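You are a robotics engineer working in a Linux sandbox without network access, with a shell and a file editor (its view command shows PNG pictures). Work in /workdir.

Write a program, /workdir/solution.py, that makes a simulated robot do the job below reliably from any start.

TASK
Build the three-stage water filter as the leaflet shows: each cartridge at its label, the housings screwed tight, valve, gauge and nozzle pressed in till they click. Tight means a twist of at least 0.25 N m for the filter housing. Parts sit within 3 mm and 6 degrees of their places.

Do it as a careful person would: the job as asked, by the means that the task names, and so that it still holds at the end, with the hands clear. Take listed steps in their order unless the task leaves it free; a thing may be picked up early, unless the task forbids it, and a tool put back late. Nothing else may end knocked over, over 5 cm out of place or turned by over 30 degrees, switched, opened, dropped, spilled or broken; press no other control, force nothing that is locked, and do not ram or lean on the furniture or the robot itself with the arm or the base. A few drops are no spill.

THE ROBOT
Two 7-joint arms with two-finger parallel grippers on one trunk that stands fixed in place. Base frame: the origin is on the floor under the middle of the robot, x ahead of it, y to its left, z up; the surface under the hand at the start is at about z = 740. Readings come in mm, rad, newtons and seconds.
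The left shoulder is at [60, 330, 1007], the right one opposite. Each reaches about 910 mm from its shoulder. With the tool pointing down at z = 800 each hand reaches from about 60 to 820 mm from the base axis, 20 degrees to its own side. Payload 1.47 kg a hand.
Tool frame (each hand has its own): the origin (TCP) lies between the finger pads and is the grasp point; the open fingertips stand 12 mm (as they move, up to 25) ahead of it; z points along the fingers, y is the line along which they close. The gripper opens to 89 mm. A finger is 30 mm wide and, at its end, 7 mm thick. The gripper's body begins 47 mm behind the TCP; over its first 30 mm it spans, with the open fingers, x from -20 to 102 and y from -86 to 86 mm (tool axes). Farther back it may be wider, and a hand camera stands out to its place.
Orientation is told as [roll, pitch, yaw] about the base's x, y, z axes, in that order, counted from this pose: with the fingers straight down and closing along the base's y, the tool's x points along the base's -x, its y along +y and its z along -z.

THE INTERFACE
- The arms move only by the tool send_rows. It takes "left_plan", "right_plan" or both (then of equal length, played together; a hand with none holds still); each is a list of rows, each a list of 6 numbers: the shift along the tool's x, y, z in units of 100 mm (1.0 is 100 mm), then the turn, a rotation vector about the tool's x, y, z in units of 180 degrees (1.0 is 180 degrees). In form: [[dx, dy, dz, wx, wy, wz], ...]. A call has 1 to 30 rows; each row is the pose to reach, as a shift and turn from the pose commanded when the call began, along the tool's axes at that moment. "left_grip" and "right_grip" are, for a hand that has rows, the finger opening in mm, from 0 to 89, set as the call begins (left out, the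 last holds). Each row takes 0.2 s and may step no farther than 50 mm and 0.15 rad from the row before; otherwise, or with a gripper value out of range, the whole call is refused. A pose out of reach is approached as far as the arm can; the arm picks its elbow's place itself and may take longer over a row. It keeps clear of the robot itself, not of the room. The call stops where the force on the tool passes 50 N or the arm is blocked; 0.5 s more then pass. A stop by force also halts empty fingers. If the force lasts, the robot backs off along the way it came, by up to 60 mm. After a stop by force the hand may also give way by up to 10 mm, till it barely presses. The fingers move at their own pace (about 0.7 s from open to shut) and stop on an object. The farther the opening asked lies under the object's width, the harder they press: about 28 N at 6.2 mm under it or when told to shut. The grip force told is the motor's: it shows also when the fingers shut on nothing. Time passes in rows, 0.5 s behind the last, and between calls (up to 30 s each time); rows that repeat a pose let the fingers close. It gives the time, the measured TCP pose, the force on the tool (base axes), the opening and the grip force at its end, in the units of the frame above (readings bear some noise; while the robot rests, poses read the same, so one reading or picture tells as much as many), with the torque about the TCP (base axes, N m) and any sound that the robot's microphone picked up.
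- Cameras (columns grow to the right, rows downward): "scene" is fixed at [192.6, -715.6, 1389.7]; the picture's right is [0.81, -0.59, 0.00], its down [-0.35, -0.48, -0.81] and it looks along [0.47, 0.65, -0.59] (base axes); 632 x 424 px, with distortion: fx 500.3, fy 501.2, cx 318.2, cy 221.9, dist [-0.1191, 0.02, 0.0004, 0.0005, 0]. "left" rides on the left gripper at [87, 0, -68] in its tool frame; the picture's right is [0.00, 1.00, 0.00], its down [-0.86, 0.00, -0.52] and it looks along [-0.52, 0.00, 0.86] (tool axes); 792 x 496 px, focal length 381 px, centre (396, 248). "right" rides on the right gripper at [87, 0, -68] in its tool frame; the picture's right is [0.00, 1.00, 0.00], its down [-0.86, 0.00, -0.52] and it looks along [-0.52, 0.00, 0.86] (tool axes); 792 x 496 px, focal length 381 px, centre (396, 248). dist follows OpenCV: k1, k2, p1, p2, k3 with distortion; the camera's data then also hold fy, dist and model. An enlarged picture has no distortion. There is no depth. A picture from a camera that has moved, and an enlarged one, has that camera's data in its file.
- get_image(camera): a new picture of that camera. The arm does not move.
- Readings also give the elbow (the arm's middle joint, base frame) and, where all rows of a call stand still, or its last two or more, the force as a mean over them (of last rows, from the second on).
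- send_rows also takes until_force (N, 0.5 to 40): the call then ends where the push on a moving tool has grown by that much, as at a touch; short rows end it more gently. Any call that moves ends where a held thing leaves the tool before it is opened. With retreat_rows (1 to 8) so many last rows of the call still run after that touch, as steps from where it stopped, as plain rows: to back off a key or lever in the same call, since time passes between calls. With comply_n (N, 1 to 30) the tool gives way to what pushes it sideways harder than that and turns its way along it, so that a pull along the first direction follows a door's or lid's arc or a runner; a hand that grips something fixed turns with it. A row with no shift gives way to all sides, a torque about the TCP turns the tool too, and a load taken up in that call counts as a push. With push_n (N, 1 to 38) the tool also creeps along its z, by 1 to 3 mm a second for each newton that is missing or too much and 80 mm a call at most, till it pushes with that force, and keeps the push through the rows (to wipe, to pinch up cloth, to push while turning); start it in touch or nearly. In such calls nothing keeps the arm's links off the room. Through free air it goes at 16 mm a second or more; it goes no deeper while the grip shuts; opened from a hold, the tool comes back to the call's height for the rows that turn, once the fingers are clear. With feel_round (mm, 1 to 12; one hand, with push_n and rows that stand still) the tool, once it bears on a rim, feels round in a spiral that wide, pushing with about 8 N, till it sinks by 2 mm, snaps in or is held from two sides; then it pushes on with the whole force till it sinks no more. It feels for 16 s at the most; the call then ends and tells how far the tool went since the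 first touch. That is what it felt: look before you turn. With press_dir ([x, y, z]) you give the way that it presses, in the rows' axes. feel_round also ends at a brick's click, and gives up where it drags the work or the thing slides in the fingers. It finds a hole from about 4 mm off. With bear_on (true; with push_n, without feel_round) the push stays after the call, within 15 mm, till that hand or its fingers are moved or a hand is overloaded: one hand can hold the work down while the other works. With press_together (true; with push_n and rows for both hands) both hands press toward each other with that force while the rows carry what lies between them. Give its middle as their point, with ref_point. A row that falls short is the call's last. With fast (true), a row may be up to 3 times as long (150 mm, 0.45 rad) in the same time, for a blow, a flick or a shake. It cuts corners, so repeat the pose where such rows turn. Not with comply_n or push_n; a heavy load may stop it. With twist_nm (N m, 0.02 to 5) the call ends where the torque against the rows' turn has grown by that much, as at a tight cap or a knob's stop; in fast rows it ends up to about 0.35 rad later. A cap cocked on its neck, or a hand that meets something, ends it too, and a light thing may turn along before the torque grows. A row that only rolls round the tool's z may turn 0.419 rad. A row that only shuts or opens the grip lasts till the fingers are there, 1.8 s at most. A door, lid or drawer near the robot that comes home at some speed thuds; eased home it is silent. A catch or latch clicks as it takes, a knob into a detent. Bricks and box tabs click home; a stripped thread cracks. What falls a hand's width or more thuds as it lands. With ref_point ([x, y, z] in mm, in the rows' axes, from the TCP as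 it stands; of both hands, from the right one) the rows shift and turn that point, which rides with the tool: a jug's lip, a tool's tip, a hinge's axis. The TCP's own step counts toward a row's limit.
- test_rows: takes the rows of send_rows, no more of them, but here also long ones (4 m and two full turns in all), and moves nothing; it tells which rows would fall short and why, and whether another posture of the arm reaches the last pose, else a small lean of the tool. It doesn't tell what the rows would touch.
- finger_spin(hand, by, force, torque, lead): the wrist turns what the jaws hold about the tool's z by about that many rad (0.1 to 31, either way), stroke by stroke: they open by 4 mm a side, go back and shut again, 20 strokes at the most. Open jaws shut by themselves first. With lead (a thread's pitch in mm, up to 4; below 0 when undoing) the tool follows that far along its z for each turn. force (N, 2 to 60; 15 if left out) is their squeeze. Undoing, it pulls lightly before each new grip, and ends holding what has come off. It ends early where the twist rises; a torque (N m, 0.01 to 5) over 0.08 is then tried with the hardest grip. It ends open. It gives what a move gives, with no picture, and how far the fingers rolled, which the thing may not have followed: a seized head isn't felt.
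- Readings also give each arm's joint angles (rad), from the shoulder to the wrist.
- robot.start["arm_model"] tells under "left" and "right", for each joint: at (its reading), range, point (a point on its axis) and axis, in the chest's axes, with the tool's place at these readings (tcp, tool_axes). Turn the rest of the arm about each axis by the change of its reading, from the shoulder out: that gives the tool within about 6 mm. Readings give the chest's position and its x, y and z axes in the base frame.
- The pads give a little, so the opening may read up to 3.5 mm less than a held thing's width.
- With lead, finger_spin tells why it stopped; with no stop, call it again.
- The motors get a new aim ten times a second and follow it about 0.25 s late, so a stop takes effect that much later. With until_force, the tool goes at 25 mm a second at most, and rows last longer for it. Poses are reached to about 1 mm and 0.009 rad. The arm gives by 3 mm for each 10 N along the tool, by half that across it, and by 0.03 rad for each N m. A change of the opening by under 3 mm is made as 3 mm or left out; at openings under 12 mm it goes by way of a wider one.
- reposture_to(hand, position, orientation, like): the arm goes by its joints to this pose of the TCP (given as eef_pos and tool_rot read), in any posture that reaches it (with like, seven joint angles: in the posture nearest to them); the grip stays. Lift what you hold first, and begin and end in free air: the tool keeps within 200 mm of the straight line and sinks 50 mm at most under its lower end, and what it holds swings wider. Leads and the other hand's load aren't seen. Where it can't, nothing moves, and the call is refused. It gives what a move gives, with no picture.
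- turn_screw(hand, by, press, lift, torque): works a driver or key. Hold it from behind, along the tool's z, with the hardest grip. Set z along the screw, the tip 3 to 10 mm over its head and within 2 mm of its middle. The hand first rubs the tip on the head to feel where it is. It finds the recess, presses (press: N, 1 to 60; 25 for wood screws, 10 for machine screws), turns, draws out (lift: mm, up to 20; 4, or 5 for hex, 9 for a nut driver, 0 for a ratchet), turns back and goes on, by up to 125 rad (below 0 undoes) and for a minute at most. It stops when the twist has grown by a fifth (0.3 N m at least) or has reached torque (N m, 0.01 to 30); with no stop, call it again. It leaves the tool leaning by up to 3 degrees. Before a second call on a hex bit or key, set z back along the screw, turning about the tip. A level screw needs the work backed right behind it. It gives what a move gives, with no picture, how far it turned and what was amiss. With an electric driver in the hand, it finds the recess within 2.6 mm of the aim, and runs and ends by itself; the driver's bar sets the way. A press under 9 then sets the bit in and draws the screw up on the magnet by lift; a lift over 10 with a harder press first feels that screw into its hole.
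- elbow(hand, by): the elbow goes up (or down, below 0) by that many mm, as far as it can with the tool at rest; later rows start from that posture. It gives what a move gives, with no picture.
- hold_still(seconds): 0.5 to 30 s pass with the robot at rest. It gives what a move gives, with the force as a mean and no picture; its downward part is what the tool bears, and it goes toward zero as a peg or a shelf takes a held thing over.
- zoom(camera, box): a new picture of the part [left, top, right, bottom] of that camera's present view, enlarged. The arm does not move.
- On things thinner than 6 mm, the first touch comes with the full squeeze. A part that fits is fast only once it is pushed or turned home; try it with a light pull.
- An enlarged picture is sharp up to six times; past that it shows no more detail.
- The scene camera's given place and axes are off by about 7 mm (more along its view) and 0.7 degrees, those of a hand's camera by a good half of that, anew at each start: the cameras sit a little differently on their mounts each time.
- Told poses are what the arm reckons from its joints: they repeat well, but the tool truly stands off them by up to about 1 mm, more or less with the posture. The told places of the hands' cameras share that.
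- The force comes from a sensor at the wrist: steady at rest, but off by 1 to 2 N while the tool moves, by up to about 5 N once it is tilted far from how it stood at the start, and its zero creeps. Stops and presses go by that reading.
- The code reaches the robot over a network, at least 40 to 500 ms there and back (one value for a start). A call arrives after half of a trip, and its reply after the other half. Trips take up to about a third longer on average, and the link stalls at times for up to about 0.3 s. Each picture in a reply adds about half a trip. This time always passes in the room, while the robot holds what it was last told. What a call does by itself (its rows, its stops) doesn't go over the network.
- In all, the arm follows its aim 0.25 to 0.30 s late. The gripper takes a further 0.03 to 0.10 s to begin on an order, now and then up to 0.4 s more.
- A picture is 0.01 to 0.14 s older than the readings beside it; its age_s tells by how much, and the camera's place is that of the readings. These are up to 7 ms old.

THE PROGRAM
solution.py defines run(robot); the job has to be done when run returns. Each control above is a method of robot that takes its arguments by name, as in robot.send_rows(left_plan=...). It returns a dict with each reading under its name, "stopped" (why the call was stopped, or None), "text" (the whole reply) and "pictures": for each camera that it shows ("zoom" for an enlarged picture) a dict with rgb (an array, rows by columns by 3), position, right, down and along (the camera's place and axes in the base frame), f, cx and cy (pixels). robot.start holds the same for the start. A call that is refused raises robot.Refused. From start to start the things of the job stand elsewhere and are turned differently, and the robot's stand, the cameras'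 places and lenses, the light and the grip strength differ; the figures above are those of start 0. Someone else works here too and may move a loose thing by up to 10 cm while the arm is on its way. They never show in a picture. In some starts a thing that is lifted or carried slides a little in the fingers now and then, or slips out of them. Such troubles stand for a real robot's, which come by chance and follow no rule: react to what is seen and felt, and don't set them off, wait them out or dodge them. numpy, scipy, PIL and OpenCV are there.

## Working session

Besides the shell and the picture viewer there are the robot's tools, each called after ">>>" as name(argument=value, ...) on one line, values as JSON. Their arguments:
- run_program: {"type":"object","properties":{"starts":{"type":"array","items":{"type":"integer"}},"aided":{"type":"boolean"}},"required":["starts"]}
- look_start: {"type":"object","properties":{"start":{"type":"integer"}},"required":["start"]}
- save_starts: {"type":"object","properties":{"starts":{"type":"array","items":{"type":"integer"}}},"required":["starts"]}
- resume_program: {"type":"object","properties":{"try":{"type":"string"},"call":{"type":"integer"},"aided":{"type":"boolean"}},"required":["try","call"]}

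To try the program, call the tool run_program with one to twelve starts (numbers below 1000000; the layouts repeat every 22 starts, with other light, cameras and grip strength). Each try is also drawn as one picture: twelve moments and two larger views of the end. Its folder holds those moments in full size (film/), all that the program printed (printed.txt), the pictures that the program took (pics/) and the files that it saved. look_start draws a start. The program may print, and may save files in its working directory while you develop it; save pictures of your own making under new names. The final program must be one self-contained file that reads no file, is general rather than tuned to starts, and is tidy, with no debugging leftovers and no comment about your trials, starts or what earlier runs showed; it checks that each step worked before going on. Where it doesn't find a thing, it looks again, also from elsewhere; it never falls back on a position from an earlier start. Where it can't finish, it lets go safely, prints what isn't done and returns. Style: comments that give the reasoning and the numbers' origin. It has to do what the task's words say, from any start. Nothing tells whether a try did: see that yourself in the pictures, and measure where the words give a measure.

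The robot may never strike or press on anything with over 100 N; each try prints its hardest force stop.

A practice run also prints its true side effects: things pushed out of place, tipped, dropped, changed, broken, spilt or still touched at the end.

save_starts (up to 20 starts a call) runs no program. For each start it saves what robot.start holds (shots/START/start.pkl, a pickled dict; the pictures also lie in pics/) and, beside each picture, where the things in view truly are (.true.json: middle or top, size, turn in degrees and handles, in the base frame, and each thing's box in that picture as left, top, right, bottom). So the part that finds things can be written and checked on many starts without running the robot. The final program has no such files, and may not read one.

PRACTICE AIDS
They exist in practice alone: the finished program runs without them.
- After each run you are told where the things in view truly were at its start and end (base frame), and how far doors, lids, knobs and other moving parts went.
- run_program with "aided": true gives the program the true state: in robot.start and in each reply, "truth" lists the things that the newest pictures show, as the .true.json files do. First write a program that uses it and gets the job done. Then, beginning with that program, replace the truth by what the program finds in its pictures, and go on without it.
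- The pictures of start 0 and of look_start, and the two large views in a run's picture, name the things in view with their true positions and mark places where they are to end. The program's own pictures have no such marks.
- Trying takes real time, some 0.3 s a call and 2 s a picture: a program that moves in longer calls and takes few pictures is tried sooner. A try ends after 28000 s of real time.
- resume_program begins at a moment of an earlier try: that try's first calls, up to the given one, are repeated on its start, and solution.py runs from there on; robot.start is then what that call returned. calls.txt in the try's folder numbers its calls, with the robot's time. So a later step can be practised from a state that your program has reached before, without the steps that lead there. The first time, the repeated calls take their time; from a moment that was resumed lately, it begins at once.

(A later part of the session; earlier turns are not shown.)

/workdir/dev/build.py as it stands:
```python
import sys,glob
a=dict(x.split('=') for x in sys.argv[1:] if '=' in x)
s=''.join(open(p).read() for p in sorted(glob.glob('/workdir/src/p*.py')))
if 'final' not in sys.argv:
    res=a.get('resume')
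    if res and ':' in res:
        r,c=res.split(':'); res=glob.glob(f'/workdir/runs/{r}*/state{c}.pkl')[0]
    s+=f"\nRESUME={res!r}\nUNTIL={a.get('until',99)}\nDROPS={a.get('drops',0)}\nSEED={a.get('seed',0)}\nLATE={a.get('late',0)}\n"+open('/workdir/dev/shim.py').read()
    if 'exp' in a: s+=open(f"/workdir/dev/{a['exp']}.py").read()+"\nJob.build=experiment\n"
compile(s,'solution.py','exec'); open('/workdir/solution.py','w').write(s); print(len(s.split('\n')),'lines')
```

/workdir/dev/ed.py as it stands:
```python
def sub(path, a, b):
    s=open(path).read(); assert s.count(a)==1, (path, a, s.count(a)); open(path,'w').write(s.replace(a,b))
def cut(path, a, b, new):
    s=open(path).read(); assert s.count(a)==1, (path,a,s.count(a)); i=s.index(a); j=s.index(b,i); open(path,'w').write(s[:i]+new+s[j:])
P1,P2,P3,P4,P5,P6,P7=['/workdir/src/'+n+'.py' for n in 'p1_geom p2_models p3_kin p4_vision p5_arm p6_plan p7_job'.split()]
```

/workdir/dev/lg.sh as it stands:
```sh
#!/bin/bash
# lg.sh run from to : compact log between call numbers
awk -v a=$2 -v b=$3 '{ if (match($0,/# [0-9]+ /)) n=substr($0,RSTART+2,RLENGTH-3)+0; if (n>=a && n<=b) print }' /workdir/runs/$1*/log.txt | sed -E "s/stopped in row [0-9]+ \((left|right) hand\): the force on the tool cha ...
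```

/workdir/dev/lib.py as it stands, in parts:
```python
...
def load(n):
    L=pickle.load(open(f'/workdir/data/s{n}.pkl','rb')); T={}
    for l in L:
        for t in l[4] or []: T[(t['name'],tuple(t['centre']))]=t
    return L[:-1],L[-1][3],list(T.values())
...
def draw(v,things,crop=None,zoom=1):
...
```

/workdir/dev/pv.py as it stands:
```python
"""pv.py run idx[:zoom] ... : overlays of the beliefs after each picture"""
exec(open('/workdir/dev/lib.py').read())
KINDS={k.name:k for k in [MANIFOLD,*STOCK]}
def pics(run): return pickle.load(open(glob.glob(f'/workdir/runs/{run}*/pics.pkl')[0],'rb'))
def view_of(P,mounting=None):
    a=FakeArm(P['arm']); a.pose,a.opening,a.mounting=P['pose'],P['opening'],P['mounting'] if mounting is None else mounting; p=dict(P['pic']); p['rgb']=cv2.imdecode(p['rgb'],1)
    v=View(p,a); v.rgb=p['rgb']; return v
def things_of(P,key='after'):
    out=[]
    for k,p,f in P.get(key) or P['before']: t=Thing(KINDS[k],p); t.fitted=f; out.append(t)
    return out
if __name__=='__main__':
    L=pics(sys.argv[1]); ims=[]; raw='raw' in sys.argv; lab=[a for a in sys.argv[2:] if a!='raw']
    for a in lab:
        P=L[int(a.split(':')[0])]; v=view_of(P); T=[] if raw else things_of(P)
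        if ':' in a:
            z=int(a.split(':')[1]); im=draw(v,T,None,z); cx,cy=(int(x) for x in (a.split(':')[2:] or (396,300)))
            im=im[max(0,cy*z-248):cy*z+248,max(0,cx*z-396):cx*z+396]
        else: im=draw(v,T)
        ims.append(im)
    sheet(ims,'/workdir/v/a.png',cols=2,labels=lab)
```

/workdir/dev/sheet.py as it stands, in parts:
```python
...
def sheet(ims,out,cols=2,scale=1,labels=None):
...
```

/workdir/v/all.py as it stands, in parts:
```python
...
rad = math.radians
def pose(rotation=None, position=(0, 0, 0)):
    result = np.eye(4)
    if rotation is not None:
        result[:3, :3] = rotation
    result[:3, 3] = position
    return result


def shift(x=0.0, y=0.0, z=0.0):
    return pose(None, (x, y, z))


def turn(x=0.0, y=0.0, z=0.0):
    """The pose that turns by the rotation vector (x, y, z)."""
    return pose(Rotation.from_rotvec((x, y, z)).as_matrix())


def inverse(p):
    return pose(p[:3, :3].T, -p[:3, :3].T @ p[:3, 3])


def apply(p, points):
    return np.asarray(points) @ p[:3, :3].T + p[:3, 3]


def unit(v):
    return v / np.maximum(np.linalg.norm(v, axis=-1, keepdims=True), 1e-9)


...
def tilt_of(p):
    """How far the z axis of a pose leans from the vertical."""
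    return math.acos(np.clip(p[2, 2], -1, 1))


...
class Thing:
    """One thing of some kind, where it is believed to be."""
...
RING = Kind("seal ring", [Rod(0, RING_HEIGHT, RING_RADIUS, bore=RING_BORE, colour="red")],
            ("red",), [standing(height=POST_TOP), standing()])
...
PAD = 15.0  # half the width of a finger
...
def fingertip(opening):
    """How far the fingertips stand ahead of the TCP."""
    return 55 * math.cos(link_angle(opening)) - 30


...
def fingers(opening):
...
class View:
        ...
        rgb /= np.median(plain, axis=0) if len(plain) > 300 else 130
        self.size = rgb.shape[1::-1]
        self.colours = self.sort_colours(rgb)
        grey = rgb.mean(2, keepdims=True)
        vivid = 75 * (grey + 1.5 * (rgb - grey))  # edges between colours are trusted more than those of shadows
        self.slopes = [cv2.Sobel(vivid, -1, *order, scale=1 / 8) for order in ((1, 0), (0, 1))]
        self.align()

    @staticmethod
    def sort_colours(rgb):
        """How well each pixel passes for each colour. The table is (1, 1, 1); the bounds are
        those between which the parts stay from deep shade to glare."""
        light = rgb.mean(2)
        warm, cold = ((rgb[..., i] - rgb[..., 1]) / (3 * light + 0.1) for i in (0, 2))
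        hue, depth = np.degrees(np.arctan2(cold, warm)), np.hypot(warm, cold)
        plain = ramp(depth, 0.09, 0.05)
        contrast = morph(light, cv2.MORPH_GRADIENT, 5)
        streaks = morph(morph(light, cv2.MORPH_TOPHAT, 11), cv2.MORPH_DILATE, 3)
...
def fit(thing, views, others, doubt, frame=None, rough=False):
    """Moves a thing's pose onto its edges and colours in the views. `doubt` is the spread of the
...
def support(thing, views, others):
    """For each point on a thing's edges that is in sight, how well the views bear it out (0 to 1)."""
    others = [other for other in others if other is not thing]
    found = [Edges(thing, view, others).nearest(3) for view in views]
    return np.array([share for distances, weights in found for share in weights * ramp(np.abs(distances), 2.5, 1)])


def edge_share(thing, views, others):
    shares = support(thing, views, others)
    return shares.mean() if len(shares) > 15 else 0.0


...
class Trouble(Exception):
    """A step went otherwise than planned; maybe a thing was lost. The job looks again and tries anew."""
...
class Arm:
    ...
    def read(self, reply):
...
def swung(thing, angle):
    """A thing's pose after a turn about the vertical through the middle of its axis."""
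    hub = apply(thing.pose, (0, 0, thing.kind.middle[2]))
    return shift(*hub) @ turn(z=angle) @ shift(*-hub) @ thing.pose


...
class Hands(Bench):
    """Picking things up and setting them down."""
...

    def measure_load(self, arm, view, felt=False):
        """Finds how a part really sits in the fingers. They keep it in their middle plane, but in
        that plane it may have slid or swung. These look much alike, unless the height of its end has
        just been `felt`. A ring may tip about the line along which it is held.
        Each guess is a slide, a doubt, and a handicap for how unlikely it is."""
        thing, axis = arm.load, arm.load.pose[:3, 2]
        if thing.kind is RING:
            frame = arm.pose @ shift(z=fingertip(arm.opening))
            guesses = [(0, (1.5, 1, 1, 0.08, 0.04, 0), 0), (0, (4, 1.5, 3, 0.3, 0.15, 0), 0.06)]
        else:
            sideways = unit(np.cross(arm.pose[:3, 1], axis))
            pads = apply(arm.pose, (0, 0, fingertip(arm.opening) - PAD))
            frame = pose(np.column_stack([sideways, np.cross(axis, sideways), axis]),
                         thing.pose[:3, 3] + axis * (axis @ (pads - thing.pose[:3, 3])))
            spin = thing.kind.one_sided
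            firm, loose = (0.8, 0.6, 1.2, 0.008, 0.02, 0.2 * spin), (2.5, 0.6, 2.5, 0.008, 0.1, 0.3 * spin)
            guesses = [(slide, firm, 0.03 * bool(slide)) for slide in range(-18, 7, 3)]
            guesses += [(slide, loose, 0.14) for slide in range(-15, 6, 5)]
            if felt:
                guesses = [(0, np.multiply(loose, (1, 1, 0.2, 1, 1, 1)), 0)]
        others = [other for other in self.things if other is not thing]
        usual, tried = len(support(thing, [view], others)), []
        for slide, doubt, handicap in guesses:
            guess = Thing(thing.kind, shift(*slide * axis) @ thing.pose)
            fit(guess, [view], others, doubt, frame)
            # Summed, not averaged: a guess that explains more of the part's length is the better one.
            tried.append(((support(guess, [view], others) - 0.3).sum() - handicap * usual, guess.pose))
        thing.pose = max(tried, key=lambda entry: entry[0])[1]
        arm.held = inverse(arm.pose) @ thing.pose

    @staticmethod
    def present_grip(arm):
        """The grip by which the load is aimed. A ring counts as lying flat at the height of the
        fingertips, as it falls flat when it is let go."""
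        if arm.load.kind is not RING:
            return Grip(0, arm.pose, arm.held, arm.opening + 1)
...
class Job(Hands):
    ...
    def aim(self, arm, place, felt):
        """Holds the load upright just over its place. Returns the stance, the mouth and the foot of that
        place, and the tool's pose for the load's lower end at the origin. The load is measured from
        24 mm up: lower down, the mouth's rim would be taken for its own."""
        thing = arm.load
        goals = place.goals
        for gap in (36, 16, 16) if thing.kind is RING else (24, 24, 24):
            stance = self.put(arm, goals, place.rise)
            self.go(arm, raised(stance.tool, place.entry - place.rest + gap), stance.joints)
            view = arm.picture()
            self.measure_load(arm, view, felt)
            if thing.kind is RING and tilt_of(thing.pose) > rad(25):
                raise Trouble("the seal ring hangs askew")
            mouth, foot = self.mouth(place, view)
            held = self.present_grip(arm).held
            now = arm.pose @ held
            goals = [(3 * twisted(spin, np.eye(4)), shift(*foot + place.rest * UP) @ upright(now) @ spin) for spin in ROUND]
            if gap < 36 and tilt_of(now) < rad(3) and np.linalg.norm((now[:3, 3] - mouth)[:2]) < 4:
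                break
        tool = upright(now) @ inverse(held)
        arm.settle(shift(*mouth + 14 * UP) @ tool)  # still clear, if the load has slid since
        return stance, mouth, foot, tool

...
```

```bash
cd /workdir; cat > dev/pm.py <<'E'
"""pm.py run:idx ... : overlays after each picture, from several runs"""
exec(open('/workdir/dev/pv.py').read().split("\nif __name__")[0])
ims=[]; cache={}
for a in sys.argv[1:]:
    r,i=a.split(':'); L=cache.setdefault(r,None) or pics(r); cache[r]=L; P=L[int(i)]; v=view_of(P)
    T=things_of(P); ims.append(draw(v,[T[P['load']]] if P['load'] is not None else T))
sheet(ims,'/workdir/v/a.png',cols=2,labels=sys.argv[1:])
E
python3 dev/pm.py 052_start114:68 054_start122:107 054_start124:88 054_start124:146 062_start2006:59 062_start2006:60; dev/lg.sh 062_start2006 395 480 | cut -c1-180
```

```text
 # 396 1031s L send 2 [607.7 460.7 844.4] F [ 0.2 -0.1 0.4] w 65.7 
 # 397 picture 62 left come_to
 gone? filter housing False moved 2.0 
 < come_to left lean 15/75 cost 1.7 w 52 s 0 o 66 back 0/45 
 # 398 1032s L send 1 [607.4 458.9 844. ] F [-0.1 -0.3 0.3] w 65.7 
 # 399 1039s L send 28 {u: 5} [607.7 459. 774.2] F [-0.1 -0.4 0.2] w 65.7 
 # 400 1040s L send 1 {g: 39.75} [607.7 459.1 774.2] F [-0.1 -0.2 0.4] w 53.1 
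 # 401 1041s L send 1 {g: 0.0} [607.7 459.1 774.2] F [ 0.1 -0.1 0.4] w 53.1 
 # 402 1044s L send 10 {u: 14} [607.5 458.8 805.1] F [ 0. -0.4 -0.7] w 53.1 
> insert filter housing
 # 403 1046s L send 5 [607. 459. 909.] F [ 0.1 -0.5 -1. ] w 53.1 
 # 407 picture 63 left aim
 > measure_load
 < measure_load [ 639.9 -119. 884. ] share 0.40 
 > mouth filter housing
 < mouth [ -0.7 0.3 118.2]
 # 408 1055s L send 2 [ 633.8 -121.1 934.6] F [ 0.1 -0.1 -0.7] Tz 0.06 w 53.1 
 > lower
 # 409 1060s L send 16 {u: 3.5} [ 634.1 -121.2 916.5] F [-0.1 -0.1 -0.3] w 53.1 
 # 410 1067s L send 30 {u: 3.5} [ 634.2 -121.1 880.1] F [ 0.2 0. -0.1] w 53.1 
 # 411 1074s L send 30 {u: 3.5} [ 633.9 -122. 845.3] F [0. 0.5 1.5] w 53.1 TOUCH
 # 412 1075s L send 5 {u: 3.5} [ 633.9 -121.9 845.3] F [0.1 0.1 0.8] w 53.1 TOUCH
 # 413 1076s L send 1 [ 633.9 -121.9 845.3] F [0.1 0.2 0.6] w 53.1 
 # 414 1078s L send 1 {g: 68.1} [ 635. -121.4 845.4] F [ 0. -0.1 0.3] w 68.4 
 # 415 1080s L send 6 [ 596.6 -143.3 858.2] F [ 0.1 -0.2 0.1] Tz 0.05 w 68.4 
 # 416 1082s L send 7 [ 596.7 -142.5 927.8] F [0. 0. 0.] w 68.4 
 # 417 picture 64 left insert
 > seen_at filter housing
 < seen_at merit 0.45 
> tighten filter housing
 # 420 1089s R send 1 {g: 68.0} [ 250.7 -480. 1129.7] F [ 0. 0.6 -1. ] w 68.1 
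 # 423 1099s R send 16 {u: 5} [ 639.8 -119.1 879.1] F [-0.2 0.4 -0.5] w 68.1 
 # 424 1101s R send 1 [ 640.7 -118.6 879.3] F [ 0.2 0.3 -0.9] w 68.1 
 # 425 1170s R fing {'by': 22, 'force': 20, 'torque': 0.45, 'lead': 3} [ 640.5 -118.1 872.2] F [-0.3 0.9 -0.4] w 66.3 the twist at the wrist rose to the torque asked for ['fingers 
 # 426 1171s R send 1 {g: 68.0} [ 640.5 -118.1 872.3] F [-0.1 0.8 -0.5] w 66.3 
 # 427 1173s R send 7 [ 640.3 -118.4 942.5] F [ 0.1 0.3 -0.4] w 66.3 
 > feel_in_place filter housing filter housing
 > set_fingers_on filter housing
 # 428 1175s R send 1 {g: 0.0} [ 640.3 -118.3 942.4] F [ 0.1 0.4 -0.2] w 0.0 
 # 430 1184s R send 30 {u: 3} [ 640.2 -118.2 909. ] F [0.1 0.5 0.4] w 0.0 
 # 431 1188s R send 20 {u: 3} [ 640.7 -118.1 892.4] F [0.2 0.9 0.8] w 0.0 TOUCH
 # 432 1189s R send 6 {u: 3} [ 640.6 -118.2 892.4] F [-0.1 0.7 0.6] w 0.0 TOUCH
 < set_fingers_on 34.1
 # 433 1191s R send 3 [ 639.7 -118.4 961.5] F [-0.1 0.7 -0.5] w 0.0 
== 12 inlet valve call 433 t 1191 cpu 91
> take inlet valve
 > come_to inlet valve
 # 436 1198s L send 1 {g: 39.78} [ 249.7 480.1 1130. ] F [ 0.2 -0.6 0.1] w 39.3 
 # 439 1204s L send 3 [780. 20.1 839.8] F [ 0. 0. -0.1] w 39.3 
 # 440 picture 65 left come_to
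 gone? fitting block False moved 1.6 
 < come_to left lean 30/60 cost 1.4 w 26 s 0 o 40 back 0/0 
 # 441 1205s L send 1 [779.3 19.9 841.1] F [ 0. -0.1 0.2] w 39.3 
 # 442 1212s L send 28 {u: 5} [779.1 20.2 771. ] F [ 0.1 -0.3 -0.1] w 39.3 
 # 443 1213s L send 1 {g: 0.0} [779.1 20.2 771.1] F [ 0.1 -0.1 0. ] w 26.4 
 # 444 1216s L send 10 {u: 14} [778.9 20.2 801. ] F [-0.2 -0.3 -0.1] Tz 0.05 w 26.4 
> insert inlet valve
 # 445 1218s L send 5 [779.1 19.7 905.8] F [ 0.1 -0.2 0. ] w 26.4 
 # 448 1225s L send 4 [595.3 151. 834.4] F [ 0.2 -0.3 0. ] Tz 0.05 w 26.4 
 # 449 picture 66 left aim
 > measure_load
 < measure_load [612.3 137.7 809.6] share 0.46 
 > mouth inlet valve
 < mouth [ 0.5 0.1 46.5]
 # 450 1227s L send 1 [596.5 151.2 825.4] F [ 0.1 -0.2 0.1] Tz 0.05 w 26.4 
 > lower
 # 451 1231s L send 16 {u: 3.5} [596.2 151.1 810.5] F [ 0.1 -0.2 -0.3] Tz 0.05 w 26.4 TOUCH
 # 452 1232s L send 4 {u: 3.5} [595.6 150.8 809.4] F [ 0.5 -0.1 0.3] w 26.4 TOUCH
 # 453 1234s L send 3 {u: 3.5} [595.6 150.8 809.5] F [ 0.3 -0.3 0.4] Tz 0.05 w 26.4 TOUCH
 # 454 picture 67 left push_past_seal
 > measure_load
 < measure_load [612.8 137.5 784.2] share 0.48 
 > press
 # 455 1236s L send 1 [595.7 150.8 809.4] F [-2. -0.3 2.9] w 26.4 
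 # 456 1237s L send 1 [595.4 150.9 809.2] F [-3.7 0.2 5.7] w 26.4 
 # 457 1238s L send 1 [595.7 151. 809.2] F [-7.6 0.9 11.1] Tz -0.08 w 26.4 
 # 458 1239s L send 1 [595.6 150.6 809.1] F [-8.7 1.4 12.4] Tz -0.1 w 26.4 
 # 459 1240s L send 1 [595.8 150.9 808.6] F [-11.6 0.1 16. ] Tz -0.09 w 26.4 
 # 460 1242s L send 1 [595.8 150.8 808.7] F [-13.3 1.8 18.4] Tz -0.09 w 26.4 
 # 461 1242s L send 1 [595.6 150.8 808.7] F [-0.1 -0.4 1.1] Tz 0.05 w 26.4 
 # 462 1244s L send 3 [595.1 151.4 832.3] F [-0.1 -0.3 -0.2] Tz 0.06 w 26.4 
Trying again, as the inlet valve is held so that it can't be set down.
> recover
 # 463 1246s L send 4 [595.4 150.9 922.2] F [ 0.3 -0.5 0.1] Tz 0.05 w 26.4 
 > set_down
 # 464 1247s L send 1 [595.5 151.4 936.7] F [ 0.3 -0.1 -0.2] w 26.4 
 # 467 1253s L send 3 [446.6 172.2 821.5] F [-0.2 -0.4 -0.4] w 26.4 
 # 468 1260s L send 30 {u: 3} [447.1 172.1 786.7] F [ 0. -0.4 0.4] w 26.4 
 # 469 1264s L send 20 {u: 3} [447.2 171.9 771.8] F [-0.4 -0.4 0.6] w 26.4 TOUCH
 # 470 1265s L send 8 {u: 3} [447.1 171.8 771.8] F [-0.4 -0.5 0.6] w 26.4 TOUCH
 # 471 1266s L send 1 [447.2 171.9 771.8] F [-0.5 -0.6 0.5] w 26.4 
 # 472 1267s L send 1 {g: 41.4} [447.2 171.8 771.9] F [-0.2 -0.4 0.6] w 41.1 
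 # 473 1270s L send 7 [446.7 171.5 842.6] F [ 0.1 -0.4 0.3] w 41.1 
 # 474 picture 68 left set_down
 gone? inlet valve False moved 2.5 
 # 475 1271s L send 1 {g: 55.1} [446.4 171.7 842.1] F [-0.1 -0.4 0.2] w 55.2 
 # 476 1273s L send 3 [446.4 172.2 902.2] F [ 0.2 -0.4 0.1] w 55.2 
 # 479 1280s L send 1 {g: 89.0} [595. 51.6 980.5] F [ 0. -0.6 0.2] w 88.8 
```

View /workdir/v/a.png

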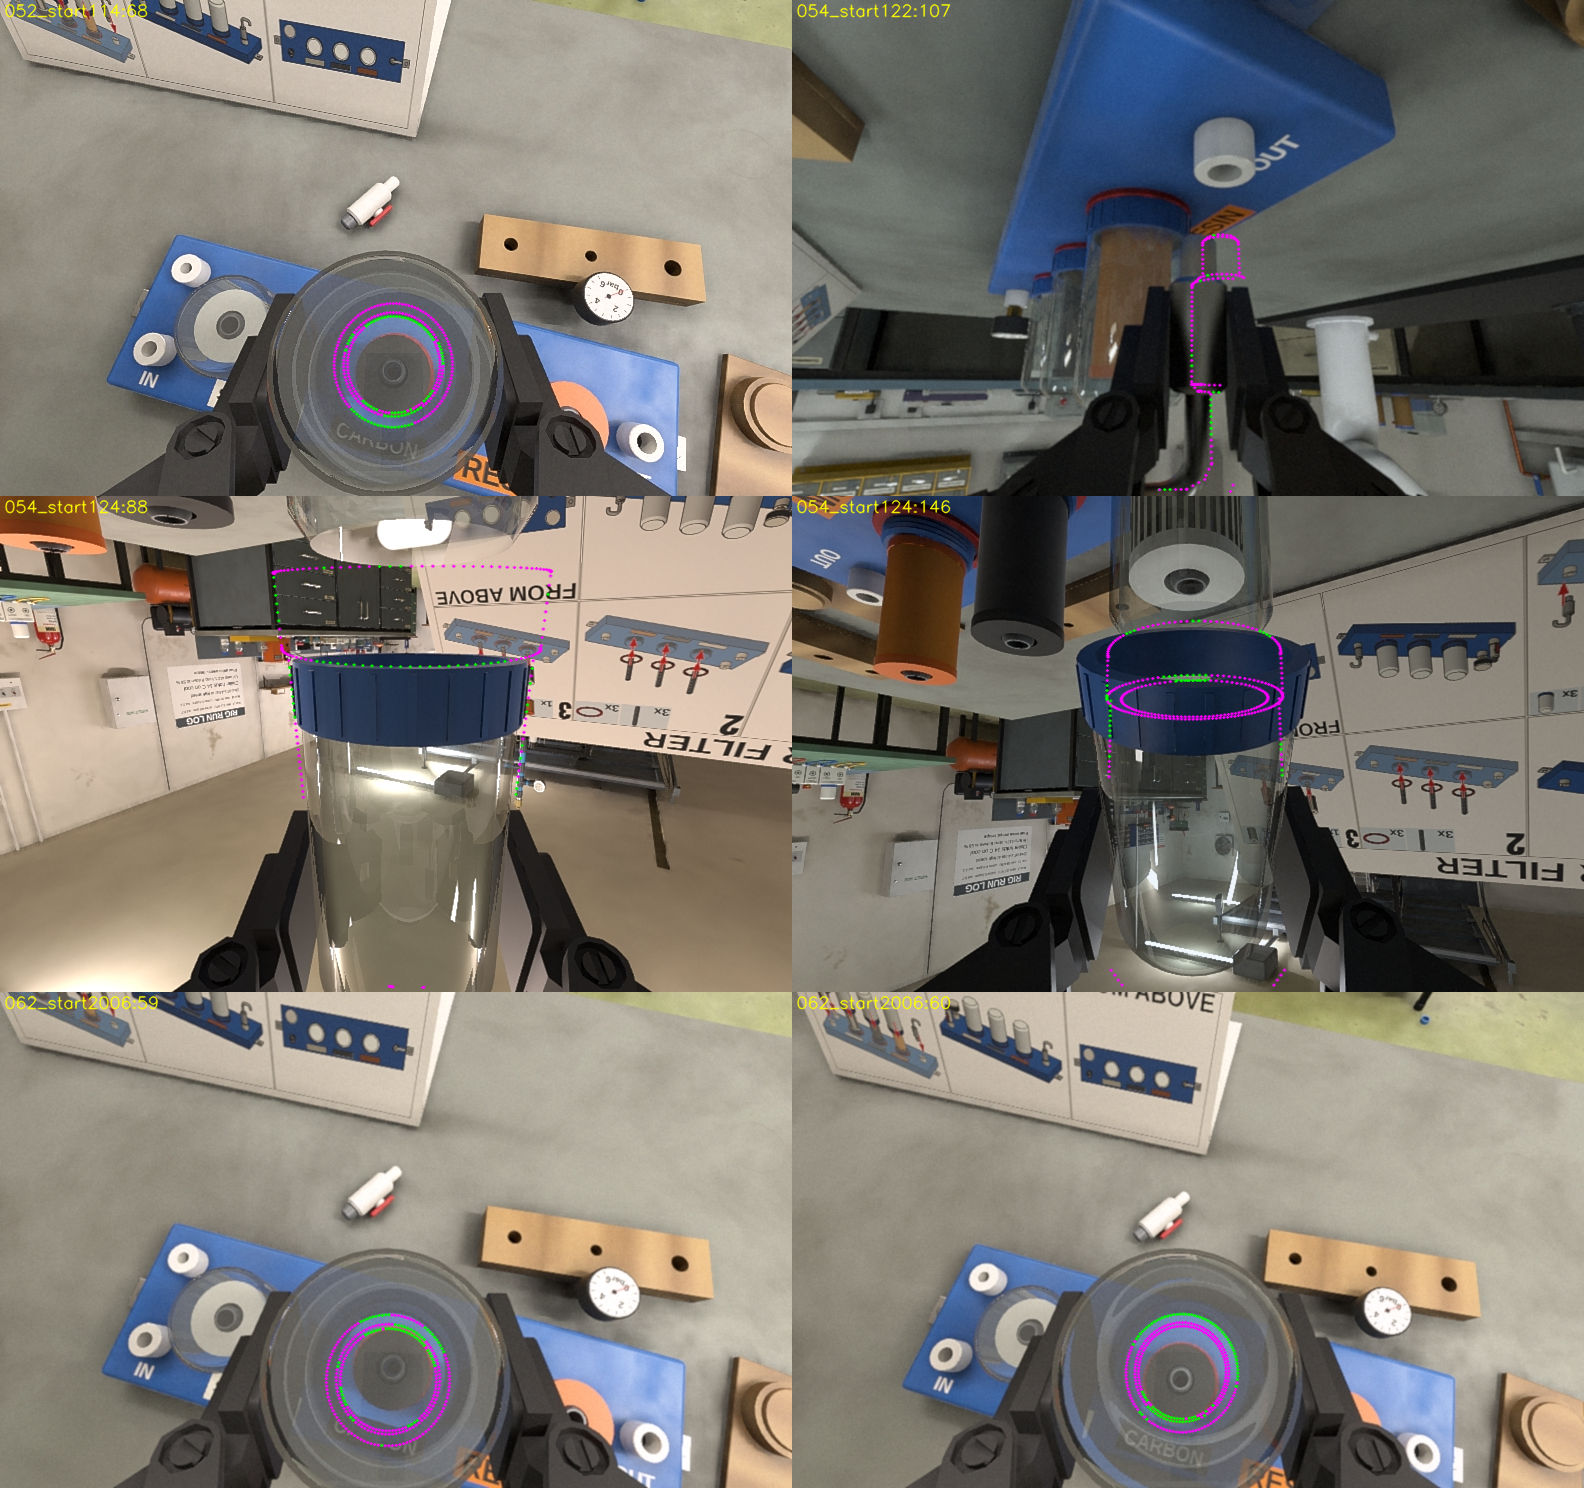

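```bash
cd /workdir; cat > /tmp/e.py <<'E'
exec(open('/workdir/dev/ed.py').read())
cut(P7,'    def measure_load(self','    @staticmethod\n    def present_grip','''    def measure_load(self, arm, view, felt=False):
        """Finds how a part really sits in the fingers. They keep it in their middle plane, but in
        that plane it may have slid or swung. These look much alike, unless the height of its end has
        just been `felt`. A ring may tip about the line along which it is held.
        Each guess is a slide, a swing, a doubt, and a handicap for how unlikely it is."""
        thing, axis = arm.load, arm.load.pose[:3, 2]
        if thing.kind is RING:
            frame = arm.pose @ shift(z=fingertip(arm.opening))
            likely, unlikely = [(0, 0, (1.5, 1, 1, 0.08, 0.04, 0), 0), (0, 0, (4, 1.5, 3, 0.3, 0.15, 0), 0.06)], []
        else:
            sideways = unit(np.cross(arm.pose[:3, 1], axis))
            pads = apply(arm.pose, (0, 0, fingertip(arm.opening) - PAD))
            frame = pose(np.column_stack([sideways, np.cross(axis, sideways), axis]),
                         thing.pose[:3, 3] + axis * (axis @ (pads - thing.pose[:3, 3])))
            spin = thing.kind.one_sided
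            firm, loose = (0.8, 0.6, 1.2, 0.008, 0.02, 0.2 * spin), (2.5, 0.6, 2.5, 0.008, 0.1, 0.3 * spin)
            likely = [(slide, 0, firm, 0.03 * bool(slide)) for slide in range(-18, 7, 3)]
            likely += [(slide, 0, loose, 0.14) for slide in range(-15, 6, 5)]
            if felt:
                likely = [(0, 0, np.multiply(loose, (1, 1, 0.2, 1, 1, 1)), 0)]
            unlikely = [(slide, swing / 5, loose, 0.2) for slide in range(-18, 19, 6) for swing in range(-4, 5)]
        others = [other for other in self.things if other is not thing]
        start, usual, tried = inverse(frame) @ thing.pose, len(support(thing, [view], others)), []
        for guesses in (likely, unlikely):
            for slide, swing, doubt, handicap in guesses:
                guess = Thing(thing.kind, frame @ turn(y=swing) @ shift(z=slide) @ start)
                fit(guess, [view], others, doubt, frame @ turn(y=swing))
                # Summed, not averaged: a guess that explains more of the part's length is the better one.
                tried.append(((support(guess, [view], others) - 0.3).sum() - handicap * usual, guess.pose))
            thing.pose = max(tried, key=lambda entry: entry[0])[1]
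            if edge_share(thing, [view], others) > 0.4:  # a true match has 0.4 to 0.85 of its edges borne out
                break
        arm.held = inverse(arm.pose) @ thing.pose

''')
E
python3 /tmp/e.py; cat > dev/t80.py <<'E'
"""replays measure_load: t80.py run:idx[:f] ..."""
exec(open('/workdir/dev/pv.py').read().split("\nif __name__")[0])
ims=[]; cache={}
for s in sys.argv[1:]:
    r,i,*f=s.split(':'); L=cache.get(r) or pics(r); cache={r:L}; P=L[int(i)]
    T=things_of(P,'before'); t=T[P['load']]; old=things_of(P)[P['load']]
    v=view_of(P); a=v.arm; a.load=t; a.held=inverse(a.pose)@t.pose
    h=Hands.__new__(Hands); h.things=T; t0=time.time(); p0=t.pose.copy()
    h.measure_load(a,v,bool(f)); tr=[x for x in P['truth'] or [] if x['name']==t.kind.name]; e=''
    if tr: c=min(tr,key=lambda x:np.linalg.norm(np.array(x['centre'])-t.middle)); e=f"err {t.middle-c['centre']} (old {old.middle-c['centre']}) true tilt {c['tilt']}"
    print(s,t.kind.name,f'{time.time()-t0:.1f}s share {edge_share(t,[v],T):.2f} tilt {math.degrees(tilt_of(t.pose)):.0f} moved',t.middle-apply(p0,t.kind.middle),e,flush=True)
    ims.append(draw(v,[t]))
sheet(ims[-6:],'/workdir/v/a.png',cols=2,labels=sys.argv[1:][-6:])
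E
OMP_NUM_THREADS=1 python3 dev/t80.py 052_start114:68 054_start122:107 054_start122:120 054_start124:88:f 054_start124:89:f 054_start124:92:f 054_start124:147 054_start124:149:f 054_start125:139 054_start125:140 056_start127:45 057_start128:113 058_start128:15 060_start1010:111:f 062_start2006:60:f 054_start124:146 062_start2006:59 062_start2019:67 062_start2019:82 062_start2019:83 062_start2019:114
```

```text
052_start114:68 filter housing 3.3s share 0.28 tilt 1 moved [  1.5   -0.12 -18.61] err [  2.46   0.46 -18.33] (old [  2.46   0.46 -18.33]) true tilt 0
054_start122:107 outlet nozzle 3.7s share 0.12 tilt 0 moved [ 1.3  -0.38  2.02] 
054_start122:120 outlet nozzle 3.3s share 0.39 tilt 0 moved [-0.22  0.36  1.  ] 
054_start124:88:f filter housing 2.8s share 0.74 tilt 1 moved [-0.25 -0.56 17.99] err [-0.64 -0.58  1.22] (old [ -4.24   1.41 -16.51]) true tilt 1
054_start124:89:f filter housing 2.2s share 0.77 tilt 5 moved [ 2.31 -1.23 17.49] err [-0.84 -0.68  0.41] (old [  0.32  -1.31 -17.07]) true tilt 5
054_start124:92:f filter housing 3.4s share 0.72 tilt 9 moved [-1.97 -0.51 19.93] err [ 0.86  0.27 -0.03] (old [  3.88   0.7  -18.89]) true tilt 9
054_start124:147 filter housing 3.9s share 0.34 tilt 25 moved [-8.74  3.76 21.13] err [-7.12  3.16 -1.72] (old [  5.36  -3.47 -22.58]) true tilt 39
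054_start124:149:f filter housing 3.2s share 0.63 tilt 55 moved [-10.45   5.03  24.95] err [-1.17 -0.32  0.94] (old [ 11.23  -6.18 -23.84]) true tilt 55
054_start125:139 outlet nozzle 4.0s share 0.30 tilt 0 moved [0.99 0.29 2.51] err [ 2.06 -0.55  1.23] (old [ 2.06 -0.55  1.23]) true tilt 1
054_start125:140 outlet nozzle 4.2s share 0.26 tilt 0 moved [0.16 0.15 0.06] err [ 1.66 -0.37  1.47] (old [ 1.66 -0.37  1.47]) true tilt 1
056_start127:45 outlet nozzle 3.8s share 0.37 tilt 0 moved [ 1.07  0.36 -0.31] err [ 0.19  1.13 -0.2 ] (old [ 0.19  1.13 -0.2 ]) true tilt 1
057_start128:113 outlet nozzle 2.9s share 0.16 tilt 0 moved [-1.29  0.4   2.85] err [-7.41 -1.63  0.87] (old [-7.41 -1.63  0.87]) true tilt 14
058_start128:15 outlet nozzle 3.6s share 0.27 tilt 1 moved [-0.09  0.03  0.68] err [ 0.21 -0.13  2.27] (old [ 0.21 -0.13  2.27]) true tilt 0
060_start1010:111:f outlet nozzle 3.0s share 0.49 tilt 1 moved [-0.09  0.05 -1.44] 
062_start2006:60:f filter housing 3.2s share 0.19 tilt 3 moved [ 2.95 -0.01  0.15] 
054_start124:146 filter housing 3.9s share 0.57 tilt 37 moved [-2.47  0.62  0.78] err [-0.99  0.21  1.46] (old [ 1.55 -0.46  1.64]) true tilt 37
062_start2006:59 filter housing 4.6s share 0.24 tilt 3 moved [ -2.75   0.02 -18.44] 
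062_start2019:67 inlet valve 5.1s share 0.35 tilt 0 moved [ 0.76 -0.88 -0.26] 
062_start2019:82 pressure gauge 3.8s share 0.63 tilt 19 moved [12.41 -6.1  -0.48] 
062_start2019:83 pressure gauge 4.3s share 0.69 tilt 20 moved [13.25 -5.23 -6.45] 
062_start2019:114 pressure gauge 4.1s share 0.33 tilt 46 moved [ 3.16 -3.04  5.56] 
```

View /workdir/v/a.png

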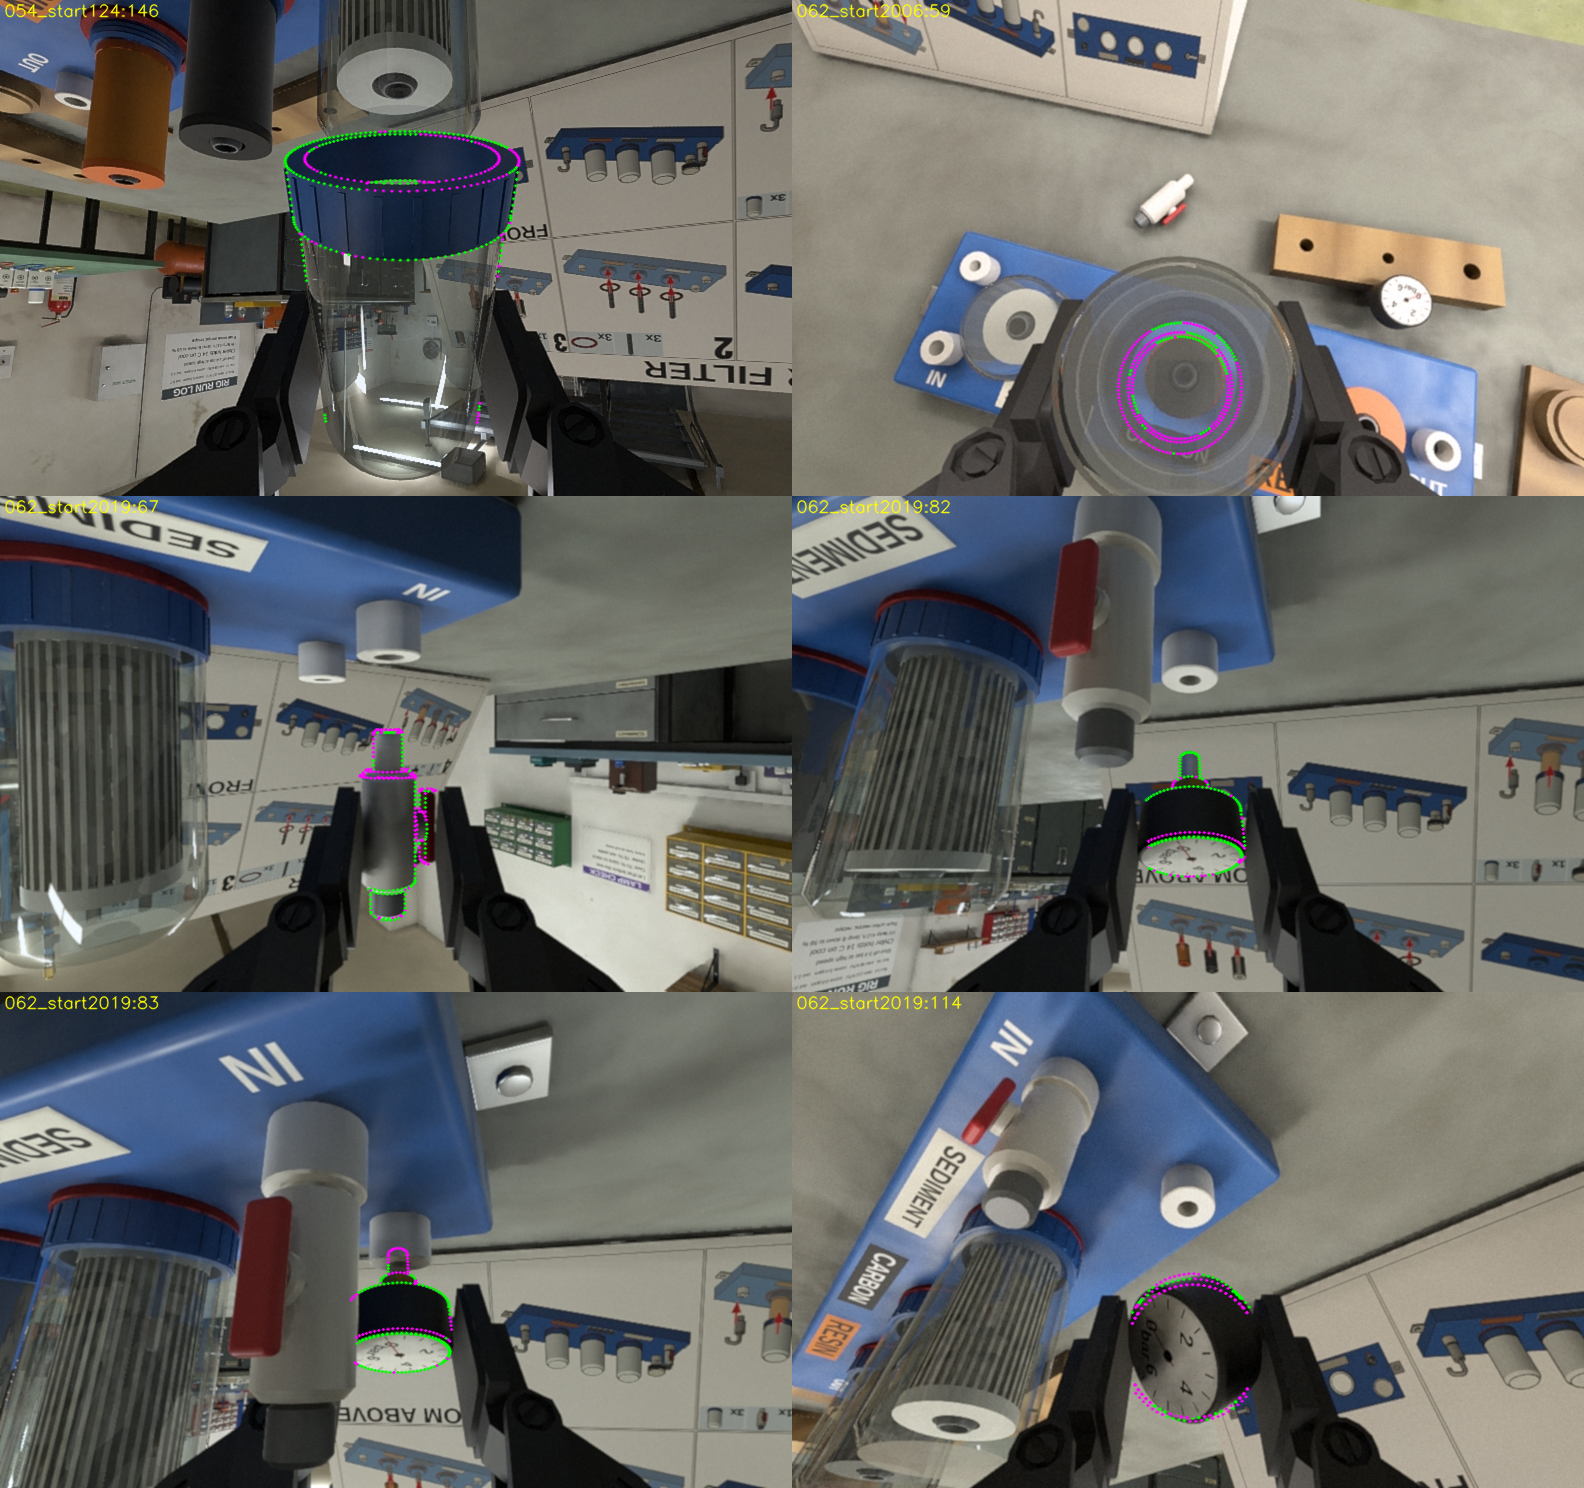

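```bash
cd /workdir; cat > /tmp/e.py <<'E'
exec(open('/workdir/dev/ed.py').read())
sub(P7,'''            if thing.kind is RING and tilt_of(thing.pose) > rad(25):
                raise Trouble("the seal ring hangs askew")
''','''            if edge_share(thing, [view], self.things) < 0.18 or thing.kind is RING and tilt_of(thing.pose) > rad(25):
                raise Trouble(f"the {thing.kind.name} hangs askew")
''')
E
python3 /tmp/e.py; python3 dev/build.py
```

```text
2679 lines
```

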